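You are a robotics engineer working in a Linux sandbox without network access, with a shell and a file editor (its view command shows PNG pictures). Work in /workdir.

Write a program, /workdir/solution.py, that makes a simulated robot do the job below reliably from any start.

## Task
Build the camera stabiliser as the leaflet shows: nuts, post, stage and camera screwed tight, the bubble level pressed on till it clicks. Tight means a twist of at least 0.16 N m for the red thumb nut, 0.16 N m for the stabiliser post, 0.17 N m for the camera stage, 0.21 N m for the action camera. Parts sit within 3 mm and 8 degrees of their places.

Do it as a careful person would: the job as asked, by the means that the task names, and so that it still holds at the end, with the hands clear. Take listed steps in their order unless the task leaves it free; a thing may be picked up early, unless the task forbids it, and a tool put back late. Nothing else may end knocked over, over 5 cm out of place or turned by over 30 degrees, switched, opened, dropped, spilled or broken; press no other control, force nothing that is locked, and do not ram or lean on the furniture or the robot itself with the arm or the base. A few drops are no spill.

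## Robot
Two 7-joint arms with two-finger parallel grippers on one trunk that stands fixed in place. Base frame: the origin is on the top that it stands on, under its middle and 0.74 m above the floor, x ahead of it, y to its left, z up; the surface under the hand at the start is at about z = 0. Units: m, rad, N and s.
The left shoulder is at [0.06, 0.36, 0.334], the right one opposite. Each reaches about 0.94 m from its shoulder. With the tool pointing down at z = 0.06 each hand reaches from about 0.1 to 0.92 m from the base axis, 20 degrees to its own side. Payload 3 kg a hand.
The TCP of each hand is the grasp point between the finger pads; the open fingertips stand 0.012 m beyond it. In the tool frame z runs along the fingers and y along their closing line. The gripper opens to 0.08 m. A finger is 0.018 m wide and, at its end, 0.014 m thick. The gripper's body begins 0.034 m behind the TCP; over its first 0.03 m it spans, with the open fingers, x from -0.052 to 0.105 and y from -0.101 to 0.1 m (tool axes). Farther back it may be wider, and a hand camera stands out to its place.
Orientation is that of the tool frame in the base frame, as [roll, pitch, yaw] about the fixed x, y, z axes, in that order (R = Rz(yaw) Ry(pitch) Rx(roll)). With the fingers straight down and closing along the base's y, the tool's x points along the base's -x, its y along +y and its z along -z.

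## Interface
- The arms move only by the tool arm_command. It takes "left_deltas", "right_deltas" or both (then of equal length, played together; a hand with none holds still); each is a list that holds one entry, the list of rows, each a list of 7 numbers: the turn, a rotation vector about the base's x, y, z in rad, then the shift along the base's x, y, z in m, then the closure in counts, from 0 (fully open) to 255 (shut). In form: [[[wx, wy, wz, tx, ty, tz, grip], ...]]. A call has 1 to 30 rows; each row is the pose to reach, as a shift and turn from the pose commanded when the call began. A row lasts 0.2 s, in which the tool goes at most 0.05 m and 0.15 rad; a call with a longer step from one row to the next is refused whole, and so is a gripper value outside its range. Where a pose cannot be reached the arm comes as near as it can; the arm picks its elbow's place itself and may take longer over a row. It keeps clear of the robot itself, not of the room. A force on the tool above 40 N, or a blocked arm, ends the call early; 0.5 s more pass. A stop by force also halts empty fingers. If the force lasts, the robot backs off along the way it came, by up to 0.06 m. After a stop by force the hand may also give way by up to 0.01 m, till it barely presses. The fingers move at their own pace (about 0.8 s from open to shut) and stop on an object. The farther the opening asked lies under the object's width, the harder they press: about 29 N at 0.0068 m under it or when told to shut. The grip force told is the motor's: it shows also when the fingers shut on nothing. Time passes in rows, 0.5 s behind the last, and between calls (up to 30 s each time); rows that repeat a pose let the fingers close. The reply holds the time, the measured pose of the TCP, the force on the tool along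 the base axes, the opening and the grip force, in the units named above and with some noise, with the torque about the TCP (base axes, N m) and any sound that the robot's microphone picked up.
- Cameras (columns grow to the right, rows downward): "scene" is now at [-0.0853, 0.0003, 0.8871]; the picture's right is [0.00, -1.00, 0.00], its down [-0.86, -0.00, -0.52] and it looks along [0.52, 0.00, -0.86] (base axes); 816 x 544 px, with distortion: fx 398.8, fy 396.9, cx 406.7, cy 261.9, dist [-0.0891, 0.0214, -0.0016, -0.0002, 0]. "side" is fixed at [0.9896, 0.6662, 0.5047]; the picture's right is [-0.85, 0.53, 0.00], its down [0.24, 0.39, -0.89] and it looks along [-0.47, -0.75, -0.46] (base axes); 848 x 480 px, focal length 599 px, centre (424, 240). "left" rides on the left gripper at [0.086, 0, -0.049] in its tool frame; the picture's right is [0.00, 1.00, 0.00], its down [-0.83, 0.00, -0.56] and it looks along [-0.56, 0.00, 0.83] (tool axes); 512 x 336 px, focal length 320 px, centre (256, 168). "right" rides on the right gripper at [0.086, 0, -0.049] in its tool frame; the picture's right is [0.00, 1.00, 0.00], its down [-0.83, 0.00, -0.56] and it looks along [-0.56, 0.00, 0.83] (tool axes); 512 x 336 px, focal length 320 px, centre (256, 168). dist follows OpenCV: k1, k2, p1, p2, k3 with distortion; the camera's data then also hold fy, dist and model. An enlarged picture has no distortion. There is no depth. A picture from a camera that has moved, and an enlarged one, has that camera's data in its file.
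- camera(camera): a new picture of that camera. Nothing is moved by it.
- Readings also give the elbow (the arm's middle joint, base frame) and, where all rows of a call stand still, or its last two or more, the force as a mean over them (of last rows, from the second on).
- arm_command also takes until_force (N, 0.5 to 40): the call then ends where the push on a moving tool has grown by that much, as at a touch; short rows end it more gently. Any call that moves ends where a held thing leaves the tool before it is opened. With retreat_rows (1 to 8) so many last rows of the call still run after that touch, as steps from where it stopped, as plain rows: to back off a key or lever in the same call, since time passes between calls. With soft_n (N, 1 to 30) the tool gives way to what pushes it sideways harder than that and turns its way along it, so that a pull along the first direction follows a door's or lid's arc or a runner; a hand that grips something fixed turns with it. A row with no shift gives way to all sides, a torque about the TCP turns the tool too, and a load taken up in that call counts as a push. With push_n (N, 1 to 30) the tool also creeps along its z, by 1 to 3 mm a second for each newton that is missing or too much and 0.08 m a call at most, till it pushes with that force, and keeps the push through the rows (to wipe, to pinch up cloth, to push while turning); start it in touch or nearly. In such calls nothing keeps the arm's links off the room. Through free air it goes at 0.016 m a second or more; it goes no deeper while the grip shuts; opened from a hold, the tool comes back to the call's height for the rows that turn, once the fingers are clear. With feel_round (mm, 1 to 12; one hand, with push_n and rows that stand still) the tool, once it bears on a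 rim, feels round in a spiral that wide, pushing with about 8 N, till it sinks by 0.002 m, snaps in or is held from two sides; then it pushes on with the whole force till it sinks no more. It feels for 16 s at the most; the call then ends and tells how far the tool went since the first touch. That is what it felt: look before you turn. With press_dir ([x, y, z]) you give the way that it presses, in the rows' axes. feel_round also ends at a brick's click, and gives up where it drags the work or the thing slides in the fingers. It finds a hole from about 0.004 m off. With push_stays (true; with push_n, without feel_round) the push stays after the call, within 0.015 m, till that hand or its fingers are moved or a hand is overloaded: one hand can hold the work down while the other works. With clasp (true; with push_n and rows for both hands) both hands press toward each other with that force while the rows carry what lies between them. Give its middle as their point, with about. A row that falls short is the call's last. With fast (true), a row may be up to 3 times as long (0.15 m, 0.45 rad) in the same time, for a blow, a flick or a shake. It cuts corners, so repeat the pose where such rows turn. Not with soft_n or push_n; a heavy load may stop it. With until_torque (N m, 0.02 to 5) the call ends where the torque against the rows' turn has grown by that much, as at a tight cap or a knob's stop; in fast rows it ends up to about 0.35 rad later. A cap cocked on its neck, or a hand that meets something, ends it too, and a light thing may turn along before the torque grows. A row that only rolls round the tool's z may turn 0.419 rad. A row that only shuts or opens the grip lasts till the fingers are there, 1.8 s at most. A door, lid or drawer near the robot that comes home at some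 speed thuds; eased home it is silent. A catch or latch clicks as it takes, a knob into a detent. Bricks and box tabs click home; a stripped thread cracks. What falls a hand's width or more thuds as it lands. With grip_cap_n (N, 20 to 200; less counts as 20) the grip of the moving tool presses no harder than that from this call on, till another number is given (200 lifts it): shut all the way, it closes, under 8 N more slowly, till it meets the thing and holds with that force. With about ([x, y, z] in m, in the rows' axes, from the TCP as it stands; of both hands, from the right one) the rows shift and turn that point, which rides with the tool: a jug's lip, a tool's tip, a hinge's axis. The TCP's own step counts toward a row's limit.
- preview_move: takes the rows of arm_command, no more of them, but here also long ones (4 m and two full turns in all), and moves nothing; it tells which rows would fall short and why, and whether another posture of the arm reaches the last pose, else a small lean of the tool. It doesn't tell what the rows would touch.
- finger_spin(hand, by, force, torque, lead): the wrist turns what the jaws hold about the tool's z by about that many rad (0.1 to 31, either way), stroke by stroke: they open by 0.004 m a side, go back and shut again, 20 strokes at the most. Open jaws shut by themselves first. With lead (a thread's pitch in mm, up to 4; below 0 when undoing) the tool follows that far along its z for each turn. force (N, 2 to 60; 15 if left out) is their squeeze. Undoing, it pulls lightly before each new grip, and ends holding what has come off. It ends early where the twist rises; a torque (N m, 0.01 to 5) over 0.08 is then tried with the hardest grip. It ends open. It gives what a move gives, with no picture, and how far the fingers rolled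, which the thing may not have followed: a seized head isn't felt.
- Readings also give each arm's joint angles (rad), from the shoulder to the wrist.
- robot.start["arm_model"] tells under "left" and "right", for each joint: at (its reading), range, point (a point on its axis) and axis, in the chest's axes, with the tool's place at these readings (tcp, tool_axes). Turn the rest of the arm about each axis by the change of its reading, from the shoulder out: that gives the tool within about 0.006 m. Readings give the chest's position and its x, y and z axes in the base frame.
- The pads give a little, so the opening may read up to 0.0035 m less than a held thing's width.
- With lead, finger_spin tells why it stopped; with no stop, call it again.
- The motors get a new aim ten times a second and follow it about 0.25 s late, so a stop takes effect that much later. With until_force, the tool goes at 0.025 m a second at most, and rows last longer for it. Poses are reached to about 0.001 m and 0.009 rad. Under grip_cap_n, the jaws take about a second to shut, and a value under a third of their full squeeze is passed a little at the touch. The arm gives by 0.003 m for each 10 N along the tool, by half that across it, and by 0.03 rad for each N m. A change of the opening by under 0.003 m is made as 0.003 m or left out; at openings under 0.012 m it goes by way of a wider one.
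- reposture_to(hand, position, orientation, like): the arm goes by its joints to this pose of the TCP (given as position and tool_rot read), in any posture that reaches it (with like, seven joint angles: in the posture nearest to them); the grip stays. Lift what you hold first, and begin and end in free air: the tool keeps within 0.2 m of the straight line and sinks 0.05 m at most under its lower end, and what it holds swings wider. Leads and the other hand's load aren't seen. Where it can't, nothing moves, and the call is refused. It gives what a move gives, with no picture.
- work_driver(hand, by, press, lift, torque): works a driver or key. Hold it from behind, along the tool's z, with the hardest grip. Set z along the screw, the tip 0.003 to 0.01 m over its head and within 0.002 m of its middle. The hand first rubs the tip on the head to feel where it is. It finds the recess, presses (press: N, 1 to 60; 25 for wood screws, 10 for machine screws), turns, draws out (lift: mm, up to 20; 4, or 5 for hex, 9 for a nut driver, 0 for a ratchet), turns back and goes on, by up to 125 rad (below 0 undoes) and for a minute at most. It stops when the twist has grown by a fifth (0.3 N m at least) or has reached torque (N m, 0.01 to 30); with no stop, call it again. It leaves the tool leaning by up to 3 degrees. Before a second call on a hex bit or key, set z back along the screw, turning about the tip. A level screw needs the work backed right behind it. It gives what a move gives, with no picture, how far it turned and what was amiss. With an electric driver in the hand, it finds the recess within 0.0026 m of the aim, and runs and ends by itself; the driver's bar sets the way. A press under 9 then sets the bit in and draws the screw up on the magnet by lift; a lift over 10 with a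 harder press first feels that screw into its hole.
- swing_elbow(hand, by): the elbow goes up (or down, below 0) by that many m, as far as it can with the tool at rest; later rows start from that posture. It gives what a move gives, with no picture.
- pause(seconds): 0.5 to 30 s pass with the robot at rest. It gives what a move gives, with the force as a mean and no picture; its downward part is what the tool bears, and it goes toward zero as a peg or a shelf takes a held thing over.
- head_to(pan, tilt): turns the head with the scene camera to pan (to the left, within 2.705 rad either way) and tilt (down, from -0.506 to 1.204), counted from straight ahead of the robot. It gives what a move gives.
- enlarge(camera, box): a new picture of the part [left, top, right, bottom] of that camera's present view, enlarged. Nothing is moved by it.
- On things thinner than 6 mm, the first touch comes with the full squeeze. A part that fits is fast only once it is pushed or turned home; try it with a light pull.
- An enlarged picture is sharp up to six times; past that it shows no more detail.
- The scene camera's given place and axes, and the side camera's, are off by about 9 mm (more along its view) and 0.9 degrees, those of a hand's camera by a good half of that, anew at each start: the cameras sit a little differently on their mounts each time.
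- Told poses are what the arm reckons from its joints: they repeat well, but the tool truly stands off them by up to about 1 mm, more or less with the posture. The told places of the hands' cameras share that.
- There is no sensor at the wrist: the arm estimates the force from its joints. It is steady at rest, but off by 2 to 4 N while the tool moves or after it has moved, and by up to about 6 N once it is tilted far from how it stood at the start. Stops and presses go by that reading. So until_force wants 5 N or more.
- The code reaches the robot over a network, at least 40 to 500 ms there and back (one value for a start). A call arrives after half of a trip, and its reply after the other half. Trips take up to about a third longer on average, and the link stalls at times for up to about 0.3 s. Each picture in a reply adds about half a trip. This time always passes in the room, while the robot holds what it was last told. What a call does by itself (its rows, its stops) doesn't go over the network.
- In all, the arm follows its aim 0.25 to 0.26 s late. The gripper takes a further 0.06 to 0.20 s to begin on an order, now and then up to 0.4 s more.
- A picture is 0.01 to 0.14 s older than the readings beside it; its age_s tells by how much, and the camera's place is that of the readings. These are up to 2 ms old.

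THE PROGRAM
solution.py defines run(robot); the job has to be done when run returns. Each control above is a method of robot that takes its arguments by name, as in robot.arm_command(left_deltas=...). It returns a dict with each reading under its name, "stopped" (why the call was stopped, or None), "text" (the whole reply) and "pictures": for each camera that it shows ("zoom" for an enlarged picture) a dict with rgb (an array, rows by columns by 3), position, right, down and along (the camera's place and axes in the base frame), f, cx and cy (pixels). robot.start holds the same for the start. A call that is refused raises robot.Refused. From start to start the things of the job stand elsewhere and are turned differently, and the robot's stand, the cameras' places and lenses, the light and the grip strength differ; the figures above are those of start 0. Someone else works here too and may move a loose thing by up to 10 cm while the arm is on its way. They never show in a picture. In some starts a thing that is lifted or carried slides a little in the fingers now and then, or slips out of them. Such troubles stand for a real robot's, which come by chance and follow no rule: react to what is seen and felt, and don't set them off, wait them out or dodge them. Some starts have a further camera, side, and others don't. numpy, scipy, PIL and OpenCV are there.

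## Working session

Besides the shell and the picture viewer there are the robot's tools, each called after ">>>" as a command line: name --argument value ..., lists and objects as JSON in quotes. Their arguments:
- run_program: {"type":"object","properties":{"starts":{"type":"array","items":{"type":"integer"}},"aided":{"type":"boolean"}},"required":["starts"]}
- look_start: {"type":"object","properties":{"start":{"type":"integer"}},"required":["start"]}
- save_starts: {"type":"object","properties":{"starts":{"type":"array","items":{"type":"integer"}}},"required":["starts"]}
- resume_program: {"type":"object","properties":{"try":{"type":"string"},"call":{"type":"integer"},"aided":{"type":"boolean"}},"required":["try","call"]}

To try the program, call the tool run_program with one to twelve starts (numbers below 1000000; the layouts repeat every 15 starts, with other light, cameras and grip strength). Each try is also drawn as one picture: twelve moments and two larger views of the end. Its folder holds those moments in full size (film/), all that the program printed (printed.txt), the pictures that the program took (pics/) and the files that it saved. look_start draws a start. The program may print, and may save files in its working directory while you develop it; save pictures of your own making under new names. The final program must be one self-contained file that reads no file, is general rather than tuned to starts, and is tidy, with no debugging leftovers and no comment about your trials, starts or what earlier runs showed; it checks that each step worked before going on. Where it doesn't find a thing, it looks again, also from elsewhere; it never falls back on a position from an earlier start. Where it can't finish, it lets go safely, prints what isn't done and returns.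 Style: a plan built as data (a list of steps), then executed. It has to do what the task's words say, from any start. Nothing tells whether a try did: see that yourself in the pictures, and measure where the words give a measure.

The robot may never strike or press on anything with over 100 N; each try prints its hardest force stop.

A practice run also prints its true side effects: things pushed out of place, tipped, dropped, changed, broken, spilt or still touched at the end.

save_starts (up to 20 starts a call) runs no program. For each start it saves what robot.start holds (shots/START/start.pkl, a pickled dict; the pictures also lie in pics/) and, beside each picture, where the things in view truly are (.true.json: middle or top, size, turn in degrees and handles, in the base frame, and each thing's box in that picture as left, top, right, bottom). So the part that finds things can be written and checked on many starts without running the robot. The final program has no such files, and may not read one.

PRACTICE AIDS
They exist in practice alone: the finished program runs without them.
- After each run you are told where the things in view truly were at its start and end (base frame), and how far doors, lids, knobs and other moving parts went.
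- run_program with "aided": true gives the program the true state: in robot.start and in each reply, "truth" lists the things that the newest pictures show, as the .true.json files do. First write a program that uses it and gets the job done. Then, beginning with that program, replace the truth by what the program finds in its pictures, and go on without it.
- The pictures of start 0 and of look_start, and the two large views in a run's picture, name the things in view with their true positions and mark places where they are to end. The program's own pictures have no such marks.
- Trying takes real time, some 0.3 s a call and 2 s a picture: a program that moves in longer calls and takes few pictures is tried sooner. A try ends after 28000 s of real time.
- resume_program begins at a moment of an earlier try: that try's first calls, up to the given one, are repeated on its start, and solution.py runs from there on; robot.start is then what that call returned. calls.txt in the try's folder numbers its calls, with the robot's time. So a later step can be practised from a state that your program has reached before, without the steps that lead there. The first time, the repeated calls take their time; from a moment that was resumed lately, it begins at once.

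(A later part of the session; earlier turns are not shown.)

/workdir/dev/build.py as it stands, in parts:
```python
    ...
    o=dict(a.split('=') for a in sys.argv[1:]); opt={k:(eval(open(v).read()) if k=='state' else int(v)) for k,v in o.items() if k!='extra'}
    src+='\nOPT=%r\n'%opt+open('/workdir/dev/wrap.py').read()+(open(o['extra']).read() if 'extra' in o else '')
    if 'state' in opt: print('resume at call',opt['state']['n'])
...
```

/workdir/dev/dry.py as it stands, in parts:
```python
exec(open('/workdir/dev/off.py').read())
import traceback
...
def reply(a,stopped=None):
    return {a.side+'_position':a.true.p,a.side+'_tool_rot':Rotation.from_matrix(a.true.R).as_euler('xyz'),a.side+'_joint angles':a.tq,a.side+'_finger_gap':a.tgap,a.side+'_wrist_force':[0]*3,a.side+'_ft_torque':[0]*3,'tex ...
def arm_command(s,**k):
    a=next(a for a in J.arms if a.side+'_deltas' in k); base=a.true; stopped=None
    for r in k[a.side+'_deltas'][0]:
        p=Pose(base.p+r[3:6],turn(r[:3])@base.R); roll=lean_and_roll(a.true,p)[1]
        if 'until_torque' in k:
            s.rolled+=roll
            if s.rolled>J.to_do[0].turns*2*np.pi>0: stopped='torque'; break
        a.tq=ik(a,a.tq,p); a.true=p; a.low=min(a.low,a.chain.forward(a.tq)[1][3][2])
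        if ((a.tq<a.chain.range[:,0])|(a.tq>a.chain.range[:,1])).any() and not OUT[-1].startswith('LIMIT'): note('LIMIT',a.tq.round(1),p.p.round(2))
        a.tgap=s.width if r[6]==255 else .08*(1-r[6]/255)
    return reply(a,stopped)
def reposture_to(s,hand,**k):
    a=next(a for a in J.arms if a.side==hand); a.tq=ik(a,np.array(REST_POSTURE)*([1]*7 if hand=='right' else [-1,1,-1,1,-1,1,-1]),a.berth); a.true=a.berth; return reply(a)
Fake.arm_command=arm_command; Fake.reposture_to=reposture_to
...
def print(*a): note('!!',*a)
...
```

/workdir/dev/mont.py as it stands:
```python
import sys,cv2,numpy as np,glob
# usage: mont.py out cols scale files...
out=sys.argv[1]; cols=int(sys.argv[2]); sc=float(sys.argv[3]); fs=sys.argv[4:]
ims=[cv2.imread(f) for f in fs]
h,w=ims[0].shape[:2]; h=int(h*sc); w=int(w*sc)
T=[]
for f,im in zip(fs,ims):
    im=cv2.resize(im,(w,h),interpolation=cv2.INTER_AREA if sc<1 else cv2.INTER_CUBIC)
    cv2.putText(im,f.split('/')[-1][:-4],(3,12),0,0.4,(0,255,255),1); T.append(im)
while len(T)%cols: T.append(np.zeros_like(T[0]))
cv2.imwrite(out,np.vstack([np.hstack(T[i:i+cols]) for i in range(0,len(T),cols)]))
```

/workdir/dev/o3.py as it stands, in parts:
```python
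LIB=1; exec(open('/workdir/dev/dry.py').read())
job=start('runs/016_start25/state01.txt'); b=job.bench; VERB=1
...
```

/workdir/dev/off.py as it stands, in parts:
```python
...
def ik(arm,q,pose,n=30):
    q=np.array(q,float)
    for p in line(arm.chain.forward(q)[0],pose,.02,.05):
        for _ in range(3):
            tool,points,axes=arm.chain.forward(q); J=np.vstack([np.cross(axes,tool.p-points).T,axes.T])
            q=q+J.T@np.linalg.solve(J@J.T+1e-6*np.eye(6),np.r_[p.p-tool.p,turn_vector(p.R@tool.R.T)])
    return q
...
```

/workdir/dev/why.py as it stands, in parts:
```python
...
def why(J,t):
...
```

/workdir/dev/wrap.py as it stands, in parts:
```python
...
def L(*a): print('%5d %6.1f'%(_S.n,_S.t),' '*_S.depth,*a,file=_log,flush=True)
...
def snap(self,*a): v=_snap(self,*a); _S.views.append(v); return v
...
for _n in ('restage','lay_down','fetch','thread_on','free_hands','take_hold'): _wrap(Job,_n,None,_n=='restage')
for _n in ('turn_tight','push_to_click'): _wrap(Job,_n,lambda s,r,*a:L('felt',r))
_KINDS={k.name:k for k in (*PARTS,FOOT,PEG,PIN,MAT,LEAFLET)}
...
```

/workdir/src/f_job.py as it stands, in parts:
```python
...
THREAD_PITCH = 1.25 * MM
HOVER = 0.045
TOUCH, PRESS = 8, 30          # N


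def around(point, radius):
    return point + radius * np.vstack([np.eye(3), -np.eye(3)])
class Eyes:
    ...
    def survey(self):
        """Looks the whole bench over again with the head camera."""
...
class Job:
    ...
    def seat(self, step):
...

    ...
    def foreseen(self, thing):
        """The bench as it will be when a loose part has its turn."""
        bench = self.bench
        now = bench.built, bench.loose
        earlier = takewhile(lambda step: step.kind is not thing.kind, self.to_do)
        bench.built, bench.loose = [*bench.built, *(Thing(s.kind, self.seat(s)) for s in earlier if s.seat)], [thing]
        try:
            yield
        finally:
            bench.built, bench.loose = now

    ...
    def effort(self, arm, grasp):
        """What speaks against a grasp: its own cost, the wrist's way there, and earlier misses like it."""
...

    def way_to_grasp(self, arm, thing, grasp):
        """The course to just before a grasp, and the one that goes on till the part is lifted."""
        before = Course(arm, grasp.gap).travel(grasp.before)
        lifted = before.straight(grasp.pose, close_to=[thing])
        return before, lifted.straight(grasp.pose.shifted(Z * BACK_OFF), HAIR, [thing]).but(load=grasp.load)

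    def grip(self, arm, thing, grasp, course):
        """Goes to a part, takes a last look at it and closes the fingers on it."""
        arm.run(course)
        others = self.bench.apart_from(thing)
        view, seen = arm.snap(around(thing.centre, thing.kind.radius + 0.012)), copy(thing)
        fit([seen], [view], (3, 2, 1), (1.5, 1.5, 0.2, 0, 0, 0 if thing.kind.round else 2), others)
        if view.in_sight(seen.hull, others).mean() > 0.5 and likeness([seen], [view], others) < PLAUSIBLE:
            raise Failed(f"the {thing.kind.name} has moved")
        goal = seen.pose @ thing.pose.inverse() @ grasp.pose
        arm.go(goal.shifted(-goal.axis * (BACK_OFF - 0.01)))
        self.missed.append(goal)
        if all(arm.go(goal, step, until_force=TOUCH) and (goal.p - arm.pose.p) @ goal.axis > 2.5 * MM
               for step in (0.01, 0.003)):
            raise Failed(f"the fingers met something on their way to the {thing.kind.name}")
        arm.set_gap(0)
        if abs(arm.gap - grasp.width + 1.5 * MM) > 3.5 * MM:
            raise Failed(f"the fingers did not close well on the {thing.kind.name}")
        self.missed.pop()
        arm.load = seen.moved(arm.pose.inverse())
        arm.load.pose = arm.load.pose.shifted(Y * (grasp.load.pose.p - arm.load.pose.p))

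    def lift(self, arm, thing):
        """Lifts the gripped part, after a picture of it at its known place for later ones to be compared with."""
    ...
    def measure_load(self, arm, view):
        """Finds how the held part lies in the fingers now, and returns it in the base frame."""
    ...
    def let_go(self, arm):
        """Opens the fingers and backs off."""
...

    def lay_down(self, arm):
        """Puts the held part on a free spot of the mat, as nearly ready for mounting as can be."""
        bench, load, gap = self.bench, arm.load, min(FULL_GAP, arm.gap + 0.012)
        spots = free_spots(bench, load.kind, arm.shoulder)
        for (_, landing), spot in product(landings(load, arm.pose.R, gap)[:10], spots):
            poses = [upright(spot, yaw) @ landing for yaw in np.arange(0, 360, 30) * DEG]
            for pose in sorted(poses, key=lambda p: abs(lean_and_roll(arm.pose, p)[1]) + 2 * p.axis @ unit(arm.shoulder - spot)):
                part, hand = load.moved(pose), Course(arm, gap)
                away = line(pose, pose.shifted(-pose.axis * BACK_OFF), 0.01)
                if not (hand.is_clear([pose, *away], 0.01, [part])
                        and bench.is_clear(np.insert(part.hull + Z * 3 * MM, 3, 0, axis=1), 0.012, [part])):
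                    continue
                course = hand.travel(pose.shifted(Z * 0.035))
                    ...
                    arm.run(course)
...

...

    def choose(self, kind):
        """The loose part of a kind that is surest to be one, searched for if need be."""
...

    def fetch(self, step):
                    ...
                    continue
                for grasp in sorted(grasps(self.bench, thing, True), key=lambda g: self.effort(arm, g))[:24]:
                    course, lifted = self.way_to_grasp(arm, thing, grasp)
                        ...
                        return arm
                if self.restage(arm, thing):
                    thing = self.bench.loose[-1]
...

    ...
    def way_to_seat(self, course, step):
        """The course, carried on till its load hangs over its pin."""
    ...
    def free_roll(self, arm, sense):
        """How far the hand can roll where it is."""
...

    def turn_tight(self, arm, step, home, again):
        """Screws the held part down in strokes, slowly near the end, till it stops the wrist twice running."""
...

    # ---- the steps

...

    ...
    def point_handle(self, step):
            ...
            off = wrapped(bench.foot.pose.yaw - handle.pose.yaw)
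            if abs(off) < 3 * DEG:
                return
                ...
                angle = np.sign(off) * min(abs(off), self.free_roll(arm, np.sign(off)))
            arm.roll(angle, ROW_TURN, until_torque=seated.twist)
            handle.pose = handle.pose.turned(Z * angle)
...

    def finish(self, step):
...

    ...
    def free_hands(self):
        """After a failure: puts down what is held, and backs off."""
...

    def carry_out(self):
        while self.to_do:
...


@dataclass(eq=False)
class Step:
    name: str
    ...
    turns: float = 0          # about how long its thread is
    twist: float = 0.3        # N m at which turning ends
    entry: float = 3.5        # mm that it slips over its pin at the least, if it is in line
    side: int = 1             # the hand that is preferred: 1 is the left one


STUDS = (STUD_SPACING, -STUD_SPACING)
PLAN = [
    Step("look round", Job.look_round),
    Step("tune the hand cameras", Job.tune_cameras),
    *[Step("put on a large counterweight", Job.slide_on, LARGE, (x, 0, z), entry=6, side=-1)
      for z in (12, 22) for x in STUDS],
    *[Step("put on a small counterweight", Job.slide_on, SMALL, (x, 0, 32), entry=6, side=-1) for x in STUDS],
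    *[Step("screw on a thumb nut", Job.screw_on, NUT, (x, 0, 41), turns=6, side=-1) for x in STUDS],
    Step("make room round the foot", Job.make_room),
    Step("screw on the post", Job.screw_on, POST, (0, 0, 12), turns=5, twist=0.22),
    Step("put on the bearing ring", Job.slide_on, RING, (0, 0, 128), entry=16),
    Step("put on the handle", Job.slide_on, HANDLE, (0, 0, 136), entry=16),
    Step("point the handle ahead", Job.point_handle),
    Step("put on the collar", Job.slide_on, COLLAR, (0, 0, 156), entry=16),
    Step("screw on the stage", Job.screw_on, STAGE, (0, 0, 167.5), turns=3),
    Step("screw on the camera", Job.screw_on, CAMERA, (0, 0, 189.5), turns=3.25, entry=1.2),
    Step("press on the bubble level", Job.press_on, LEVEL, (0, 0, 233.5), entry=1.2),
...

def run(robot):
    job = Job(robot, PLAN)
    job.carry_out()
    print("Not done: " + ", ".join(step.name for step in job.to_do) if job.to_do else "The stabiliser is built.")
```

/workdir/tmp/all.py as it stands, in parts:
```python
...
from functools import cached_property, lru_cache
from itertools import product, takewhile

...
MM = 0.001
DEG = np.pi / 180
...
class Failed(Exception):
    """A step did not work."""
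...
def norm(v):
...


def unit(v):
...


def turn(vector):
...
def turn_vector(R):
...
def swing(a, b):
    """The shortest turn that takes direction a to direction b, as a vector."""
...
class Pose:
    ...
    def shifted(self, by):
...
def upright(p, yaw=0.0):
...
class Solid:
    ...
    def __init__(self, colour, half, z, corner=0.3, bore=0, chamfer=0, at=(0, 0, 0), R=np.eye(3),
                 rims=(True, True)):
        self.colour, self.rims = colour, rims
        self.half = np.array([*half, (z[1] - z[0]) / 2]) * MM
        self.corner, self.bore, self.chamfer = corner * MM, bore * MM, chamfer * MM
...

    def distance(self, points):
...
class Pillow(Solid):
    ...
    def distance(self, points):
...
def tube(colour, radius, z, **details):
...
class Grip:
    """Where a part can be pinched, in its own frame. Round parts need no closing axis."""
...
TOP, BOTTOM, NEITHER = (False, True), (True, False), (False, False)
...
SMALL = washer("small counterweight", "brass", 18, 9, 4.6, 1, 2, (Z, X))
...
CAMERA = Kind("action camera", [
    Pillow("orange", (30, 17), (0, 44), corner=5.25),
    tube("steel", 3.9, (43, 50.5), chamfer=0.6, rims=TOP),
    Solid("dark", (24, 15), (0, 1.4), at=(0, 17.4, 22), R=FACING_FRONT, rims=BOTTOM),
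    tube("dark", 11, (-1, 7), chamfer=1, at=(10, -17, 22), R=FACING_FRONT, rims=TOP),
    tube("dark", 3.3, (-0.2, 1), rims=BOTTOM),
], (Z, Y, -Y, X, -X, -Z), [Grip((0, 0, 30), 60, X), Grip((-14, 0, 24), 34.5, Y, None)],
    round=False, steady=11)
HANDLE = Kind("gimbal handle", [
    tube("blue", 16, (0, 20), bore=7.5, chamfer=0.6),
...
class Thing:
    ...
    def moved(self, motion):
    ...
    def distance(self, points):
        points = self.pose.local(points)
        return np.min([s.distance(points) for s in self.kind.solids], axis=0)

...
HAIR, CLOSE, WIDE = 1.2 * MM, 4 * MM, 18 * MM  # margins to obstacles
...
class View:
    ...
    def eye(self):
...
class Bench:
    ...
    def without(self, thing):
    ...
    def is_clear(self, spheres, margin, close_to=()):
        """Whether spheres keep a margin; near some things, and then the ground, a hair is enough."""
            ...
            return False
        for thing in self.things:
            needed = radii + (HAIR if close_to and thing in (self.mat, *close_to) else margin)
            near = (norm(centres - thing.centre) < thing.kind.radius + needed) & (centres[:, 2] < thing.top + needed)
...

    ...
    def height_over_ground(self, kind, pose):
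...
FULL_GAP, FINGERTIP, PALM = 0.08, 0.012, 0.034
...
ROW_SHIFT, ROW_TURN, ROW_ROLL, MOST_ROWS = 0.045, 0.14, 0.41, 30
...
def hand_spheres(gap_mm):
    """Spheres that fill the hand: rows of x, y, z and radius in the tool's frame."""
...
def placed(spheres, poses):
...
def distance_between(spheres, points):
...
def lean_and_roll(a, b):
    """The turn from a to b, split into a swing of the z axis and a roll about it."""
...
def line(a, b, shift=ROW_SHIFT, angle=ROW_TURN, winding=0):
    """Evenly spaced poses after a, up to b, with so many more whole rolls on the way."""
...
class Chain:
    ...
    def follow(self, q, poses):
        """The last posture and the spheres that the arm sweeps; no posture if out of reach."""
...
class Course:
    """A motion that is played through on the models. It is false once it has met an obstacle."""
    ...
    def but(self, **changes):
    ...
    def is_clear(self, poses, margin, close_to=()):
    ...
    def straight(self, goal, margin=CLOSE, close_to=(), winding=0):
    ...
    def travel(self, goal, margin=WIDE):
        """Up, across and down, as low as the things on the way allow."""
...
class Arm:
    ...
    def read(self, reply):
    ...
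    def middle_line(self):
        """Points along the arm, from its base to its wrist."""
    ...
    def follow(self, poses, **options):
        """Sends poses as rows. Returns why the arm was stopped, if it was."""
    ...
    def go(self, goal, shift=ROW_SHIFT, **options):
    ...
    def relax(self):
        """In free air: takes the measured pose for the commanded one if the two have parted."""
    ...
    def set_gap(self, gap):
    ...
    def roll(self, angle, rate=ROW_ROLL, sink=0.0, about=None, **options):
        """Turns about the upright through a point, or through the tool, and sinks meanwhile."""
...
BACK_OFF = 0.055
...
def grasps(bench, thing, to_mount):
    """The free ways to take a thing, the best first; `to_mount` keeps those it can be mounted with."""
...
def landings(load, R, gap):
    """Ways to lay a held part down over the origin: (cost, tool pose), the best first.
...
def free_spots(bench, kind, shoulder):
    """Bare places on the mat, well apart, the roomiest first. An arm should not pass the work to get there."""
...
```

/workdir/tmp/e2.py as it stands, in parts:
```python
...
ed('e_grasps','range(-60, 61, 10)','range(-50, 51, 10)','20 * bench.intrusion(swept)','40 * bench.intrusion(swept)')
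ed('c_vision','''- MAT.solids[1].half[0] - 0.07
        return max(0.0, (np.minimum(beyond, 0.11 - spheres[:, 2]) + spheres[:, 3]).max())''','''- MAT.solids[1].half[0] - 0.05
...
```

```bash
cd /workdir && cp -r src tmp/src_0940 && python - <<'E'
import sys
sys.path.insert(0,'/workdir/dev'); from ed import ed
ed('a_geometry','''                 rims=(True, True)):
        self.colour, self.rims = colour, rims
''','''                 rims=(True, True), keep_off=0):
        self.colour, self.rims, self.keep_off = colour, rims, keep_off * MM
''')
ed('b_parts','''    tube("dark", 3.3, (-0.2, 1), rims=BOTTOM),
], (Z, Y, -Y, X, -X, -Z), [Grip((0, 0, 30), 60, X), Grip((-14, 0, 24), 34.5, Y, None)],
    round=False, steady=11)''','''    tube("dark", 3.3, (-0.2, 1), rims=BOTTOM),
    tube("red", 4, (43, 45), at=(-20, 0, 0), rims=TOP, keep_off=4),
], (Z, *(unit(Y + slope * X) for slope in (0.25, 0.5, 0.8)), -Y, X, -X, -Z),
    [Grip((0, 0, 30), 60, X), Grip((-14, 0, 24), 34.5, Y, None)], round=False, steady=11)''',
'return np.min([s.distance(points) for s in self.kind.solids], axis=0)','return np.min([s.distance(points) - s.keep_off for s in self.kind.solids], axis=0)')
ed('f_job','''TOUCH, PRESS = 8, 30          # N
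''','''TOUCH, PRESS = 8, 30          # N
BEARS = 0.09                  # N m that no freely running thread takes
NUDGE = 0.05                  # rad
''',
'''        earlier = takewhile(lambda step: step.kind is not thing.kind, self.to_do)
        bench.built, bench.loose = [*bench.built, *(Thing(s.kind, self.seat(s)) for s in earlier if s.seat)], [thing]
''','''        earlier = [step for step in takewhile(lambda step: step.kind is not thing.kind, self.to_do) if step.seat]
        bench.built = [*bench.built, *(Thing(step.kind, self.seat(step)) for step in earlier)]
        bench.loose = [thing, *(t for t in bench.loose if t is not thing and all(s.kind is not t.kind for s in earlier))]
''',
'''        before = Course(arm, grasp.gap).travel(grasp.before)
''','''        before = Course(arm, grasp.gap).but(load=None).travel(grasp.before)
''',
'''    def grip(self, arm, thing, grasp, course):''','''    def mounting_grasp(self, arm, thing, step, tries=24):
        """A grasp with which a part can be brought to its seat, and the course to it, if there is one."""
        for grasp in sorted(grasps(self.bench, thing, True), key=lambda g: self.effort(arm, g))[:tries]:
            course, lifted = self.way_to_grasp(arm, thing, grasp)
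            with self.bench.without(thing):
                if lifted and self.way_to_seat(lifted, step):
                    return grasp, course
        return None

    def restaging_grasp(self, arm, thing):
        """The grasp after which a part can be laid down best, the course to it and its cost, if there is one."""
        ranked = []
        for grasp in grasps(self.bench, thing, False):
            ways = landings(grasp.load, grasp.pose.R, grasp.gap)
            if ways:
                ranked.append((ways[0][0] + self.effort(arm, grasp), grasp))
        for cost, grasp in sorted(ranked, key=lambda r: r[0]):
            course, lifted = self.way_to_grasp(arm, thing, grasp)
            if lifted:
                return grasp, course, cost
        return None

    def work_left(self, arm, thing):
        """What it would cost to get a part that lies so ready for mounting: nothing if it is."""
        with self.foreseen(thing):
            if self.mounting_grasp(arm, thing, next(s for s in self.to_do if s.kind is thing.kind), 6):
                return 0
            return 1 + (self.restaging_grasp(arm, thing) or [99])[-1]

    def grip(self, arm, thing, grasp, course):''')
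s=open('src/f_job.py').read()
a=s.index('    def lay_down(self, arm):'); b=s.index('    def choose(self, kind):')
s=s[:a]+'''    def placings(self, arm):
        """Ways to put the held part on a free spot: the course there, the tool's pose and how it comes to lie."""
        bench, load, gap = self.bench, arm.load, min(FULL_GAP, arm.gap + 0.012)
        spots = free_spots(bench, load.kind, arm.shoulder)
        for (_, landing), spot in product(landings(load, arm.pose.R, gap)[:10], spots):
            poses, back = [upright(spot, yaw) @ landing for yaw in np.arange(0, 360, 30) * DEG], unit(arm.shoulder - spot)
            for pose in sorted(poses, key=lambda p: abs(lean_and_roll(arm.pose, p)[1]) + 2 * p.axis @ back):
                part, hand = load.moved(pose), Course(arm, gap)
                away = line(pose, pose.shifted(-pose.axis * BACK_OFF), 0.01)
                if not (hand.is_clear([pose, *away], 0.01, [part])
                        and bench.is_clear(np.insert(part.hull + Z * 3 * MM, 3, 0, axis=1), 0.012, [part])):
                    continue
                course = hand.travel(pose.shifted(Z * 0.035))
                if course.straight(pose, close_to=[part]).straight(away[-1], close_to=[part]):
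                    up = max((*load.kind.ready, *load.kind.rests), key=lambda up: part.pose.R[2] @ up)
                    part.pose = part.pose.turned(swing(part.pose.R @ up, Z), part.centre)
                    yield course, pose, part.moved(Pose(-Z * bench.height_over_ground(part.kind, part.pose)))

    def lay_down(self, arm):
        """Puts the held part on the mat, as nearly ready for mounting as can be."""
        options = []
        for course, pose, part in islice(self.placings(arm), 16):
            options.append((self.work_left(arm, part), course, pose, part))
            if not options[-1][0]:
                break
        if not options:
            raise Failed(f"found no place to put the {arm.load.kind.name} down")
        _, course, pose, part = min(options, key=lambda option: option[0])
        arm.run(course)
        arm.go(pose, 0.01, until_force=TOUCH)
        self.bench.loose.append(part)
        self.let_go(arm)

    def restage(self, arm, thing):
        """Moves a part to where it is easier to take, and sets it upright. Tells whether it could."""
        way = self.restaging_grasp(arm, thing)
        if way:
            self.grip(arm, thing, *way[:2])
            self.lift(arm, thing)
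            self.measure_load(arm, arm.snap(arm.load.moved(arm.pose).hull))
            self.lay_down(arm)
        return bool(way)

'''+s[b:]
a=s.index('                for grasp in sorted(grasps(self.bench, thing, True), key=lambda g: self.effort(arm, g))[:24]:'); b=s.index('                if self.restage(arm, thing):')
s=s[:a]+'''                way = self.mounting_grasp(arm, thing, step)
                if way:
                    self.grip(arm, thing, *way)
                    self.lift(arm, thing)
                    return arm
'''+s[b:]
a=s.index('    def turn_tight(self'); b=s.index('    # ---- the steps')
s=s[:a]+'''    def try_twist(self, arm, gap):
        """Turns the held part on by a hair and opens the fingers. Returns the twist that this takes off the wrist."""
        arm.roll(-NUDGE, NUDGE * 0.6)
        twist, arm.load = arm.torque[2], None
        arm.set_gap(gap)
        return abs(twist - arm.torque[2])

    def turn_tight(self, arm, step, home, again):
        """Screws the held part down in strokes, slowly near the end, till it bears its twist twice running."""
        width, axis, part = arm.gap, arm.pose(arm.load.pose.p), self.pending
        slow = 0.12 if width < 0.03 else 0.06
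        turned, quick_till, twists = 0.0, 0 if again else (step.turns - 1.5) * 2 * np.pi, []
        if again:
            arm.go(home, 0.003, until_force=TOUCH)
        for _ in range(int(2 * step.turns) + 16):
            stroke, before = self.free_roll(arm, -1) - 3 * NUDGE, arm.pose
            if stroke > 0.3 and not twists:
                sink = min(stroke * THREAD_PITCH / (2 * np.pi), max(0.0, arm.aim.p[2] - home.p[2]))
                rate = ROW_ROLL if turned + stroke < quick_till else slow
                arm.roll(-stroke, rate, sink, axis, until_torque=step.brake)
            twist = self.try_twist(arm, width + 0.012 if step.kind.round else FULL_GAP)
            twists = [*twists, twist] if twist > BEARS else []
            stroke = (0.2 + lean_and_roll(before, arm.pose)[1]) % (2 * np.pi) - 0.2
            part.pose, turned = part.pose.turned(-Z * stroke), turned + stroke
            if min([0, 0, *twists][-2:]) > step.twist or len(twists) == 5:
                return True
            if turned > (step.turns + 2.5) * 2 * np.pi:
                break
            arm.relax()
            arm.go(Pose(np.r_[axis[:2], max(arm.aim.p[2], home.p[2])], turn(swing(arm.aim.axis, -Z)) @ arm.aim.R))
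            if self.free_roll(arm, -1) < (2 * NUDGE if twists else 2):
                back = self.free_roll(arm, 1)
                arm.roll(back if step.kind.round else np.pi * (back >= np.pi))
            arm.set_gap(0)
            if abs(arm.gap - width) > 3 * MM:
                raise Failed(f"the {step.kind.name} has come off its thread")
            axis = arm.aim.p
        return False

'''+s[b:]
open('src/f_job.py','w').write(s)
ed('f_job','''    twist: float = 0.3        # N m at which turning ends
''','''    twist: float = 0          # N m that make it tight
    brake: float = 0.3        # N m at which a turn is broken off
''',
'''    side: int = 1             # the hand that is preferred: 1 is the left one
''','''    side: int = 1             # the hand that is preferred: 1 is the left one
    needed: bool = True       # whether the later steps depend on it
''',
'until_torque=seated.twist','until_torque=seated.brake',
'turns=6, side=-1','turns=6, twist=0.16, side=-1',
'turns=5, twist=0.22','turns=5, twist=0.16, brake=0.22',
'(0, 0, 167.5), turns=3)','(0, 0, 167.5), turns=3, twist=0.17)',
'turns=3.25, entry=1.2','turns=3.25, twist=0.21, entry=1.2',
'Job.make_room),','Job.make_room, needed=False),','Job.point_handle),','Job.point_handle, needed=False),',
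'if abs(off) < 3 * DEG:','if abs(off) < 4 * DEG:')
s=open('src/f_job.py').read()
a=s.index('    def carry_out(self):'); b=s.index('@dataclass(eq=False)\nclass Step')
s=s[:a]+'''    def attempt(self, step):
        """Does a step, and after a failure looks round and tries again. Tells whether it is done."""
        for attempt in range(8 if step.needed else 3):
            try:
                if attempt and self.bench.built:
                    self.eyes.survey()
                step.action(self, step)
                return True
            except (Failed, self.robot.Refused) as trouble:
                print(f"{step.name}: {trouble}")
                self.free_hands()
        return False

    def carry_out(self):
        """Works through the plan. Returns the steps that are not done."""
        left_out = []
        while self.to_do:
            step = self.to_do[0]
            if not self.attempt(step):
                if step.needed:
                    with suppress(Failed, self.robot.Refused):
                        self.finish(step)
                    break
                left_out.append(step)
            self.to_do.pop(0)
        return left_out + self.to_do


'''+s[b:]
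a=s.index('def run(robot):')
s=s[:a]+'''def run(robot):
    not_done = Job(robot, PLAN).carry_out()
    print("Not done: " + ", ".join(step.name for step in not_done) if not_done else "The stabiliser is built.")
'''
open('src/f_job.py','w').write(s)
ed('a_geometry','from itertools import product, takewhile','from itertools import islice, product, takewhile')
# dry harness
d=open('dev/dry.py').read()
d=d.replace("a.side+'_ft_torque':[0]*3","a.side+'_ft_torque':[0,0,.3*(a.tgap==getattr(J.robot,'width',0) and J.robot.rolled>J.to_do[0].turns*2*np.pi>0)]")
d=d.replace("        if 'until_torque' in k:\n            s.rolled+=roll\n            if s.rolled","        if 'until_torque' in k:\n            s.rolled+=roll\n            if s.rolled")
open('dev/dry.py','w').write(d)
w=open('dev/wrap.py').read()
w=w.replace("for _n in ('turn_tight','push_to_click')","_tt=Job.try_twist\ndef try_twist(s,a,g): r=_tt(s,a,g); L('twist %.2f'%r); return r\nJob.try_twist=try_twist\nfor _n in ('turn_tight','push_to_click')")
open('dev/wrap.py','w').write(w)
E
(python dev/dry.py runs/020_start15/state02.txt runs/020_start16/state02.txt runs/020_start17/state02.txt 2>&1 | cut -c1-1500) & (python dev/dry.py runs/020_start18/state02.txt runs/020_start19/state02.txt runs/020_start20/state02.txt 2>&1 | cut -c1-1500) ; wait
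```

```text
020_start15 r:nut@329,-240/t90 lean10 m18 -> 545,-242/t90 r:nut@545,-242/t90 lean30 m18 -> 545,-242/t0 -> 545,177/t0 l:hand@395,272/t0 lean0 m10 [handle yaw 0 tool [-0.  0. -1.]] l:came@551,277/t91 lean25 m18 -> 565,172/t0 | left 0 elbow 0.45 0.36 cpu 37
020_start16 !! put on a large counterweight: found no way to take the large counterweight !! put on a large counterweight: no large counterweight is to be seen !! put on a large counterweight: no large counterweight is to be seen !! put on a large counterweight: no large counterweight is to be seen !! put on a large counterweight: no large counterweight is to be seen !! put on a large counterweight: no large counterweight is to be seen !! put on a large counterweight: no large counterweight is to be seen !! put on a large counterweight: no large counterweight is to be seen | left 15 elbow 0.43 0.64 cpu 4
020_start17 r:hand@291,260/t87 lean0 m18 [handle yaw 15 tool [-0.3  1.  -0. ]] l:hand@519,8/t0 lean0 m10 -> 561,308/t0 l:came@559,175/t90 lean31 m18 -> 595,290/t0 -> 563,307/t0 | left 0 elbow 0.35 0.37 cpu 43
Still running in the background as job /tmp/bash_jobs.1000/83ed18ffcb1a (pid 6330).
```

```bash
cd /workdir && cat /tmp/bash_jobs.1000/83ed18ffcb1a/stdout | tail -n +4; ps aux | grep dry.py | head -3; cat dev/why.py; python dev/why.py runs/020_start16/state02.txt 0.38 2>&1 | cut -c1-300
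```

```text
agent     6358  0.0  0.0   4320  2584 ?        S    09:41   0:00 grep dry.py
exec(open('/workdir/dev/off.py').read())
from collections import Counter
def why(J,t):
    print(t.kind.name,(t.centre*1000).round(),'tilt %.0f'%(t.pose.tilt/DEG),'score %.2f'%t.score)
    for tm in (True,False):
        gs=grasps(J.bench,t,tm)
        for a in J.eyes.nearest_arms(t.centre):
            c=Counter(); ok=[]
            for i,g in enumerate(gs[:80]):
                b,l=J.way_to_grasp(a,t,g)
                c['ok' if l else 'reach' if not l.in_reach else 'blocked']+=1
                if l: ok.append('%d:lean%.0f/c%.1f'%(i,angle_between(g.pose.axis,-Z)/DEG,g.cost))
            print('  mount' if tm else '  any  ',len(gs),a.side,dict(c),*ok[:6])
if __name__=='__main__' and len(sys.argv)>1:
    J=load(sys.argv[1])
    print(J.arms[0].chain.range.T)
    for t in J.bench.fixtures: print(t.kind.name,(t.pose.p*1000).round(),round(t.pose.yaw/DEG),round(t.score,2))
    for t in J.bench.loose:
        if t.centre[0]<float(sys.argv[2]): why(J,t)
[[-2.862 -1.728 -2.862  0.105 -2.862 -0.576 -3.648]
 [ 2.862  1.728  2.862  3.037  2.862  3.124  2.077]]
leaflet [254.  14.   0.] 90 0.54
wooden peg [419. 176.  12.] -1 0.57
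action camera [350. 129.  35.] tilt 91 score 0.65
  mount 0 left {}
  mount 0 right {}
  any   4 left {'blocked': 4}
  any   4 right {'blocked': 4}
small counterweight [ 375. -367.   16.] tilt 0 score 0.70
  mount 48 right {'blocked': 48}
  mount 48 left {'ok': 42, 'blocked': 6} 0:lean0/c0.3 1:lean0/c0.3 2:lean0/c0.3 3:lean0/c0.3 4:lean0/c0.3 5:lean0/c0.3
  any   96 right {'blocked': 64, 'ok': 15, 'reach': 1} 49:lean10/c0.4 51:lean10/c0.4 53:lean10/c0.4 55:lean10/c0.4 57:lean10/c0.4 59:lean10/c0.4
  any   96 left {'ok': 56, 'blocked': 24} 0:lean0/c0.3 1:lean0/c0.3 2:lean0/c0.3 3:lean0/c0.3 4:lean0/c0.3 5:lean0/c0.3
small counterweight [ 297. -373.    4.] tilt 0 score 0.63
  mount 48 right {'blocked': 48}
  mount 48 left {'ok': 38, 'blocked': 10} 0:lean0/c0.3 1:lean0/c0.3 2:lean0/c0.3 3:lean0/c0.3 4:lean0/c0.3 5:lean0/c0.3
  any   96 right {'blocked': 80}
  any   96 left {'ok': 44, 'blocked': 36} 0:lean0/c0.3 1:lean0/c0.3 2:lean0/c0.3 3:lean0/c0.3 4:lean0/c0.3 5:lean0/c0.3
```

```bash
cd /workdir && cat /tmp/bash_jobs.1000/83ed18ffcb1a/stdout | tail -n +4; cat > tmp/t5.py <<'E'
exec(open('/workdir/dev/off.py').read())
J=load('runs/020_start16/state02.txt')
for t in J.bench.things: print(t.kind.name,(t.centre*1000).round(),round(t.pose.tilt/DEG),round(t.score,2))
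for a in J.arms: print(a.side,a.q,a.middle_line()[::6],a.middle_line()[-1])
a=J.arms[0]; t=[t for t in J.bench.loose if t.kind is SMALL][0]
g=grasps(J.bench,t,True)[0]
_s=Course.straight
def straight(self,goal,margin=CLOSE,close_to=(),winding=0):
    r=_s(self,goal,margin,close_to,winding)
    if self and not r:
        rows=line(self.pose,goal,winding=winding); q,links=self.arm.chain.follow(self.q,rows); hand=placed(hand_spheres(80)[::3],rows)
        print(goal.p,'hand',self.is_clear(rows,margin,close_to),q is not None and (self.arm.bench.is_clear(links,margin),distance_between(hand,self.own_base),distance_between(np.vstack([hand,links]),self.other_arm)))
    return r
Course.straight=straight
J.way_to_grasp(a,t,g)
E
python tmp/t5.py
```

```text
020_start18 LIMIT [ 2.9 -0.6 -2.4  2.3 -0.8  0.6  0.3] [ 0.49 -0.07  0.07] -> 577,307/t0 r:hand@282,242/t80 lean14 m4 -> 533,-202/t90 r:hand@533,-202/t90 lean20 m18 [handle yaw 15 tool [-0.2  0.9 -0.3]] l:hand@519,9/t0 lean0 m10 -> 591,188/t0 l:came@510,245/t90 lean51 m18 -> 579,200/t0 | left 0 elbow 0.47 0.41 cpu 220
/workdir/tmp/all.py:996: UserWarning: Gimbal lock detected. Setting third angle to zero since it is not possible to uniquely determine all angles.
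  reply = self.robot.arm_command(**{f"{self.side}_deltas": [rows]}, **options)
020_start19 r:coun@572,-354/t39 lean39 m4 -> 558,-318/t0 -> 561,308/t0 -> 590,234/t0 l:ring@376,325/t0 lean0 m4 r:hand@304,242/t87 lean20 m18 -> 546,-246/t90 r:hand@546,-246/t90 lean0 m18 [handle yaw -15 tool [ 0.3  1.  -0. ]] l:hand@521,-4/t0 lean0 m10 l:came@530,162/t88 lean15 m4 -> 563,171/t0 | left 0 elbow 0.40 0.35 cpu 232
020_start20 -> 561,220/t0 l:hand@293,152/t90 lean10 m4 -> 427,-231/t90 r:hand@427,-231/t90 lean0 m18 -> 547,-246/t90 r:hand@547,-246/t90 lean0 m18 [handle yaw -15 tool [ 0.3  1.  -0. ]] l:hand@520,-5/t0 lean0 m10 r:came@327,295/t93 lean13 m10 -> 535,-203/t90 r:came@535,-203/t90 lean33 m18 -> 535,-203/t0 l:leve@625,367/t88 lean40 m18 -> 562,308/t0 | left 0 elbow 0.43 0.45 cpu 191
mat [505. -99.   6.] 0 0.47
leaflet [177.  13. 132.] 0 0.54
wooden peg [419. 176.  51.] 0 0.57
stabiliser foot [ 495. -101.   39.] 0 0.0
action camera [350. 129.  35.] 91 0.65
stabiliser post [410. 101.  94.] 0 0.47
gimbal handle [480. 175.  27.] 90 0.38
bearing ring [649. 239.  16.] 0 0.83
red thumb nut [ 614. -186.   19.] 0 0.79
camera stage [498. 108.  26.] 0 0.7
small counterweight [ 375. -367.   16.] 0 0.7
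small counterweight [ 297. -373.    4.] 0 0.63
top collar [619. 139.  17.] 0 0.61
bubble level [607. -67.  19.] 0 0.58
large counterweight [ 585. -396.   17.] 0 0.5
large counterweight [ 631. -295.   17.] 0 0.5
large counterweight [ 582. -506.    5.] 0 0.43
red thumb nut [ 485. -460.   12.] 51 0.56
large counterweight [451. 216.  35.] 87 0.3
right [-0.353 -0.513 -0.323  2.483 -0.171  1.155  0.033] [[ 0.06  -0.36   0.   ]
 [ 0.06  -0.36   0.334]
 [-0.031 -0.354  0.648]] [ 0.286 -0.573  0.567]
left [-0.353 -0.513 -0.323  2.483 -0.171  1.155  0.033] [[ 0.06   0.36   0.   ]
 [ 0.06   0.36   0.334]
 [-0.031  0.355  0.648]] [0.286 0.573 0.567]
[ 0.375 -0.367  0.081] hand True False
[ 0.375 -0.367  0.081] hand True False
```

```bash
cd /workdir && sed -i "s/np.array(REST_POSTURE)\*(\[1\]\*7 if hand=='right' else \[-1,1,-1,1,-1,1,-1\])/REST_POSTURE/" dev/dry.py && (timeout 500 python -m cProfile -o tmp/prof.out dev/dry.py runs/020_start18/state02.txt 2>&1 | cut -c1-1200 & timeout 500 python dev/dry.py runs/020_start21/state02.txt runs/020_start22/state02.txt 2>&1 | cut -c1-1200; wait); python -c "
import pstats; pstats.Stats('tmp/prof.out').sort_stats('cumtime').print_stats(32)" | cut -c1-130 | tail -38
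```

```text
020_start18 LIMIT [ 2.9 -0.6 -2.4  2.3 -0.8  0.6  0.3] [ 0.49 -0.07  0.07] -> 577,307/t0 r:hand@282,242/t80 lean14 m4 -> 533,-202/t90 r:hand@533,-202/t90 lean20 m18 [handle yaw 15 tool [-0.2  0.9 -0.3]] l:hand@519,9/t0 lean0 m10 -> 591,188/t0 l:came@510,245/t90 lean51 m18 -> 579,200/t0 | left 0 elbow 0.47 0.41 cpu 265
020_start21 -> 529,196/t0 l:hand@549,87/t90 lean5 m4 [handle yaw 165 tool [-0.3 -1.   0. ]] l:hand@470,-91/t0 lean0 m10 !! screw on the camera: found no way to take the action camera !! screw on the camera: no action camera is to be seen !! screw on the camera: no action camera is to be seen !! screw on the camera: no action camera is to be seen !! screw on the camera: no action camera is to be seen !! screw on the camera: no action camera is to be seen !! screw on the camera: no action camera is to be seen !! screw on the camera: no action camera is to be seen | left 3 elbow 0.49 0.39 cpu 25
020_start22 -> 491,-107/t0 r:nut@460,-264/t89 lean40 m18 -> 529,-130/t0 -> 529,-190/t0 -> 529,-190/t0 -> 529,-190/t0 !! screw on a thumb nut: found no way to take the red thumb nut !! screw on a thumb nut: no red thumb nut is to be seen !! screw on a thumb nut: no red thumb nut is to be seen !! screw on a thumb nut: no red thumb nut is to be seen !! screw on a thumb nut: no red thumb nut is to be seen !! screw on a thumb nut: no red thumb nut is to be seen !! screw on a thumb nut: no red thumb nut is to be seen !! screw on a thumb nut: no red thumb nut is to be seen | left 11 elbow 0.44 1.00 cpu 267
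   Ordered by: cumulative time
   List reduced from 2388 to 32 due to restriction <32>

   ncalls  tottime  percall  cumtime  percall filename:lineno(function)
    384/1    0.006    0.000  265.199  265.199 {built-in method builtins.exec}
        1    0.000    0.000  265.199  265.199 dev/dry.py:1(<module>)
        1    0.000    0.000  264.734  264.734 /workdir/tmp/all.py:1921(carry_out)
       18    0.000    0.000  264.734   14.707 /workdir/tmp/all.py:1908(attempt)
        5    0.000    0.000  223.858   44.772 /workdir/tmp/all.py:1586(restage)
        1    0.000    0.000  223.476  223.476 /workdir/tmp/all.py:1857(make_room)
        4    0.000    0.000  220.238   55.059 dev/dry.py:27(lay_down)
        4    0.000    0.000  220.237   55.059 /workdir/tmp/all.py:1571(lay_down)
       19    0.005    0.000  218.928   11.523 /workdir/tmp/all.py:1495(work_left)
       21    0.042    0.002  213.411   10.162 /workdir/tmp/all.py:1482(restaging_grasp)
     3218    0.383    0.000  195.097    0.061 /workdir/tmp/all.py:911(travel)
   155798    0.628    0.000  192.066    0.001 /workdir/tmp/all.py:897(straight)
     3019    0.044    0.000  191.870    0.064 /workdir/tmp/all.py:1467(way_to_grasp)
   110033    0.307    0.000  159.844    0.001 /workdir/tmp/all.py:890(is_clear)
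   184260   45.797    0.000  147.446    0.001 /workdir/tmp/all.py:686(is_clear)
  2967391    9.665    0.000   55.635    0.000 /workdir/tmp/all.py:33(norm)
  8925852   52.789    0.000   52.789    0.000 {method 'reduce' of 'numpy.ufunc' objects}
  2967391    1.250    0.000   45.969    0.000 {method 'sum' of 'numpy.ndarray' objects}
       15    0.001    0.000   40.333    2.689 /workdir/tmp/all.py:1759(mount)
    46460    9.335    0.000   34.375    0.001 /workdir/tmp/all.py:824(line)
   307635    2.527    0.000   30.287    0.000 /workdir/tmp/all.py:806(placed)
   185402    1.644    0.000   27.348    0.000 /workdir/tmp/all.py:346(distance)
   715924   19.971    0.000   23.023    0.000 /workdir/tmp/all.py:115(distance)
       15    0.001    0.000   22.906    1.527 /workdir/tmp/all.py:1607(fetch)
       56    0.245    0.004   21.768    0.389 /workdir/tmp/all.py:1282(look)
        9    0.000    0.000   20.085    2.232 /workdir/tmp/all.py:1843(slide_on)
        5    0.000    0.000   18.650    3.730 /workdir/tmp/all.py:1846(screw_on)
       63    0.672    0.011   18.232    0.289 /workdir/tmp/all.py:1111(grasps)
    65736    0.542    0.000   16.608    0.000 /workdir/tmp/all.py:818(lean_and_roll)
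  2925590    1.658    0.000   15.715    0.000 /workdir/tmp/all.py:41(turn)
```

```bash
cd /workdir && python - <<'E'
import sys
sys.path.insert(0,'/workdir/dev'); from ed import ed
ed('c_vision','''        for thing in self.things:
            needed = radii +''','''        things, grown = self.things, radii[:, None] + margin
        middles = np.array([thing.centre for thing in things])
        apart = norm(middles - middles.clip((centres - grown).min(0), (centres + grown).max(0)))
        for thing in (thing for thing, distance in zip(things, apart) if distance < thing.kind.radius):
            needed = radii +''')
ed('b_parts','''    [Grip((0, 0, 30), 60, X), Grip((-14, 0, 24), 34.5, Y, None)], round=False, steady=11)''',
'''    [Grip((0, 0, 30), 60, X), Grip((-14, 0, 24), 34.5, Y, None), Grip((16, 0, 22), 44, Z, None)],
    round=False, steady=11)''')
ed('f_job','def restaging_grasp(self, arm, thing):','def restaging_grasp(self, arm, thing, tries=200):',
'for cost, grasp in sorted(ranked, key=lambda r: r[0]):','for cost, grasp in sorted(ranked, key=lambda r: r[0])[:tries]:',
'self.restaging_grasp(arm, thing) or [99]','self.restaging_grasp(arm, thing, 10) or [99]')
d=open('dev/off.py').read()
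d=d.replace("            q=q+J.T@np.linalg.solve(J@J.T+1e-6*np.eye(6),np.r_[p.p-tool.p,turn_vector(p.R@tool.R.T)])",
"            Ji=J.T@np.linalg.inv(J@J.T+1e-6*np.eye(6)); q=q+Ji@np.r_[p.p-tool.p,turn_vector(p.R@tool.R.T)]+(np.eye(7)-Ji@J)@(-.01*q*[1,0,1,0,1,0,0])*(_==0)")
open('dev/off.py','w').write(d)
E
cat > tmp/t6.py <<'E'
exec(open('/workdir/dev/why.py').read().split("if __name__")[0])
for f in sys.argv[1:]:
    J=load(f); t=[t for t in J.bench.loose if t.kind is CAMERA][0]
    with J.foreseen(t):
        print(f,[(u.kind.name,(u.pose.p*1000).round()) for u in J.bench.fixtures]); why(J,t)
E
python tmp/t6.py runs/020_start16/state02.txt runs/020_start21/state02.txt runs/020_start23/state02.txt 2>&1 | cut -c1-250; python dev/mont.py tmp/m.png 2 1.3 shots/1/pics/000_scene.png shots/6/pics/000_scene.png
```

```text
runs/020_start16/state02.txt [('leaflet', array([254.,  14.,   0.])), ('wooden peg', array([419., 176.,  12.]))]
action camera [350. 129.  35.] tilt 91 score 0.65
  mount 0 left {}
  mount 0 right {}
  any   15 left {'blocked': 13, 'ok': 2} 3:lean10/c0.5 8:lean10/c1.0
  any   15 right {'blocked': 9, 'ok': 6} 2:lean1/c0.4 3:lean10/c0.5 4:lean10/c0.5 6:lean1/c0.7 8:lean10/c1.0 14:lean17/c1.4
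runs/020_start21/state02.txt [('leaflet', array([278.,  28.,   0.])), ('wooden peg', array([331., -36.,   6.]))]
action camera [322. 176.  23.] tilt 89 score 0.45
  mount 0 left {}
  mount 0 right {}
  any   10 left {'blocked': 4, 'ok': 6} 2:lean20/c0.2 3:lean30/c0.3 4:lean30/c0.4 5:lean40/c0.5 7:lean50/c0.5 8:lean20/c0.6
  any   10 right {'ok': 8, 'blocked': 2} 0:lean1/c0.0 1:lean10/c0.1 2:lean20/c0.2 3:lean30/c0.3 4:lean30/c0.4 5:lean40/c0.5
runs/020_start23/state02.txt [('leaflet', array([302.,   1.,   0.])), ('wooden peg', array([416., 176.,  12.]))]
action camera [361.  16.  32.] tilt 89 score 0.67
  mount 0 left {}
  mount 0 right {}
  any   18 left {'ok': 10, 'blocked': 8} 0:lean1/c0.0 1:lean1/c0.0 3:lean10/c0.1 5:lean20/c0.2 9:lean32/c0.9 10:lean32/c0.9
  any   18 right {'ok': 12, 'reach': 1, 'blocked': 5} 0:lean1/c0.0 2:lean10/c0.1 3:lean10/c0.1 5:lean20/c0.2 9:lean32/c0.9 10:lean32/c0.9
```

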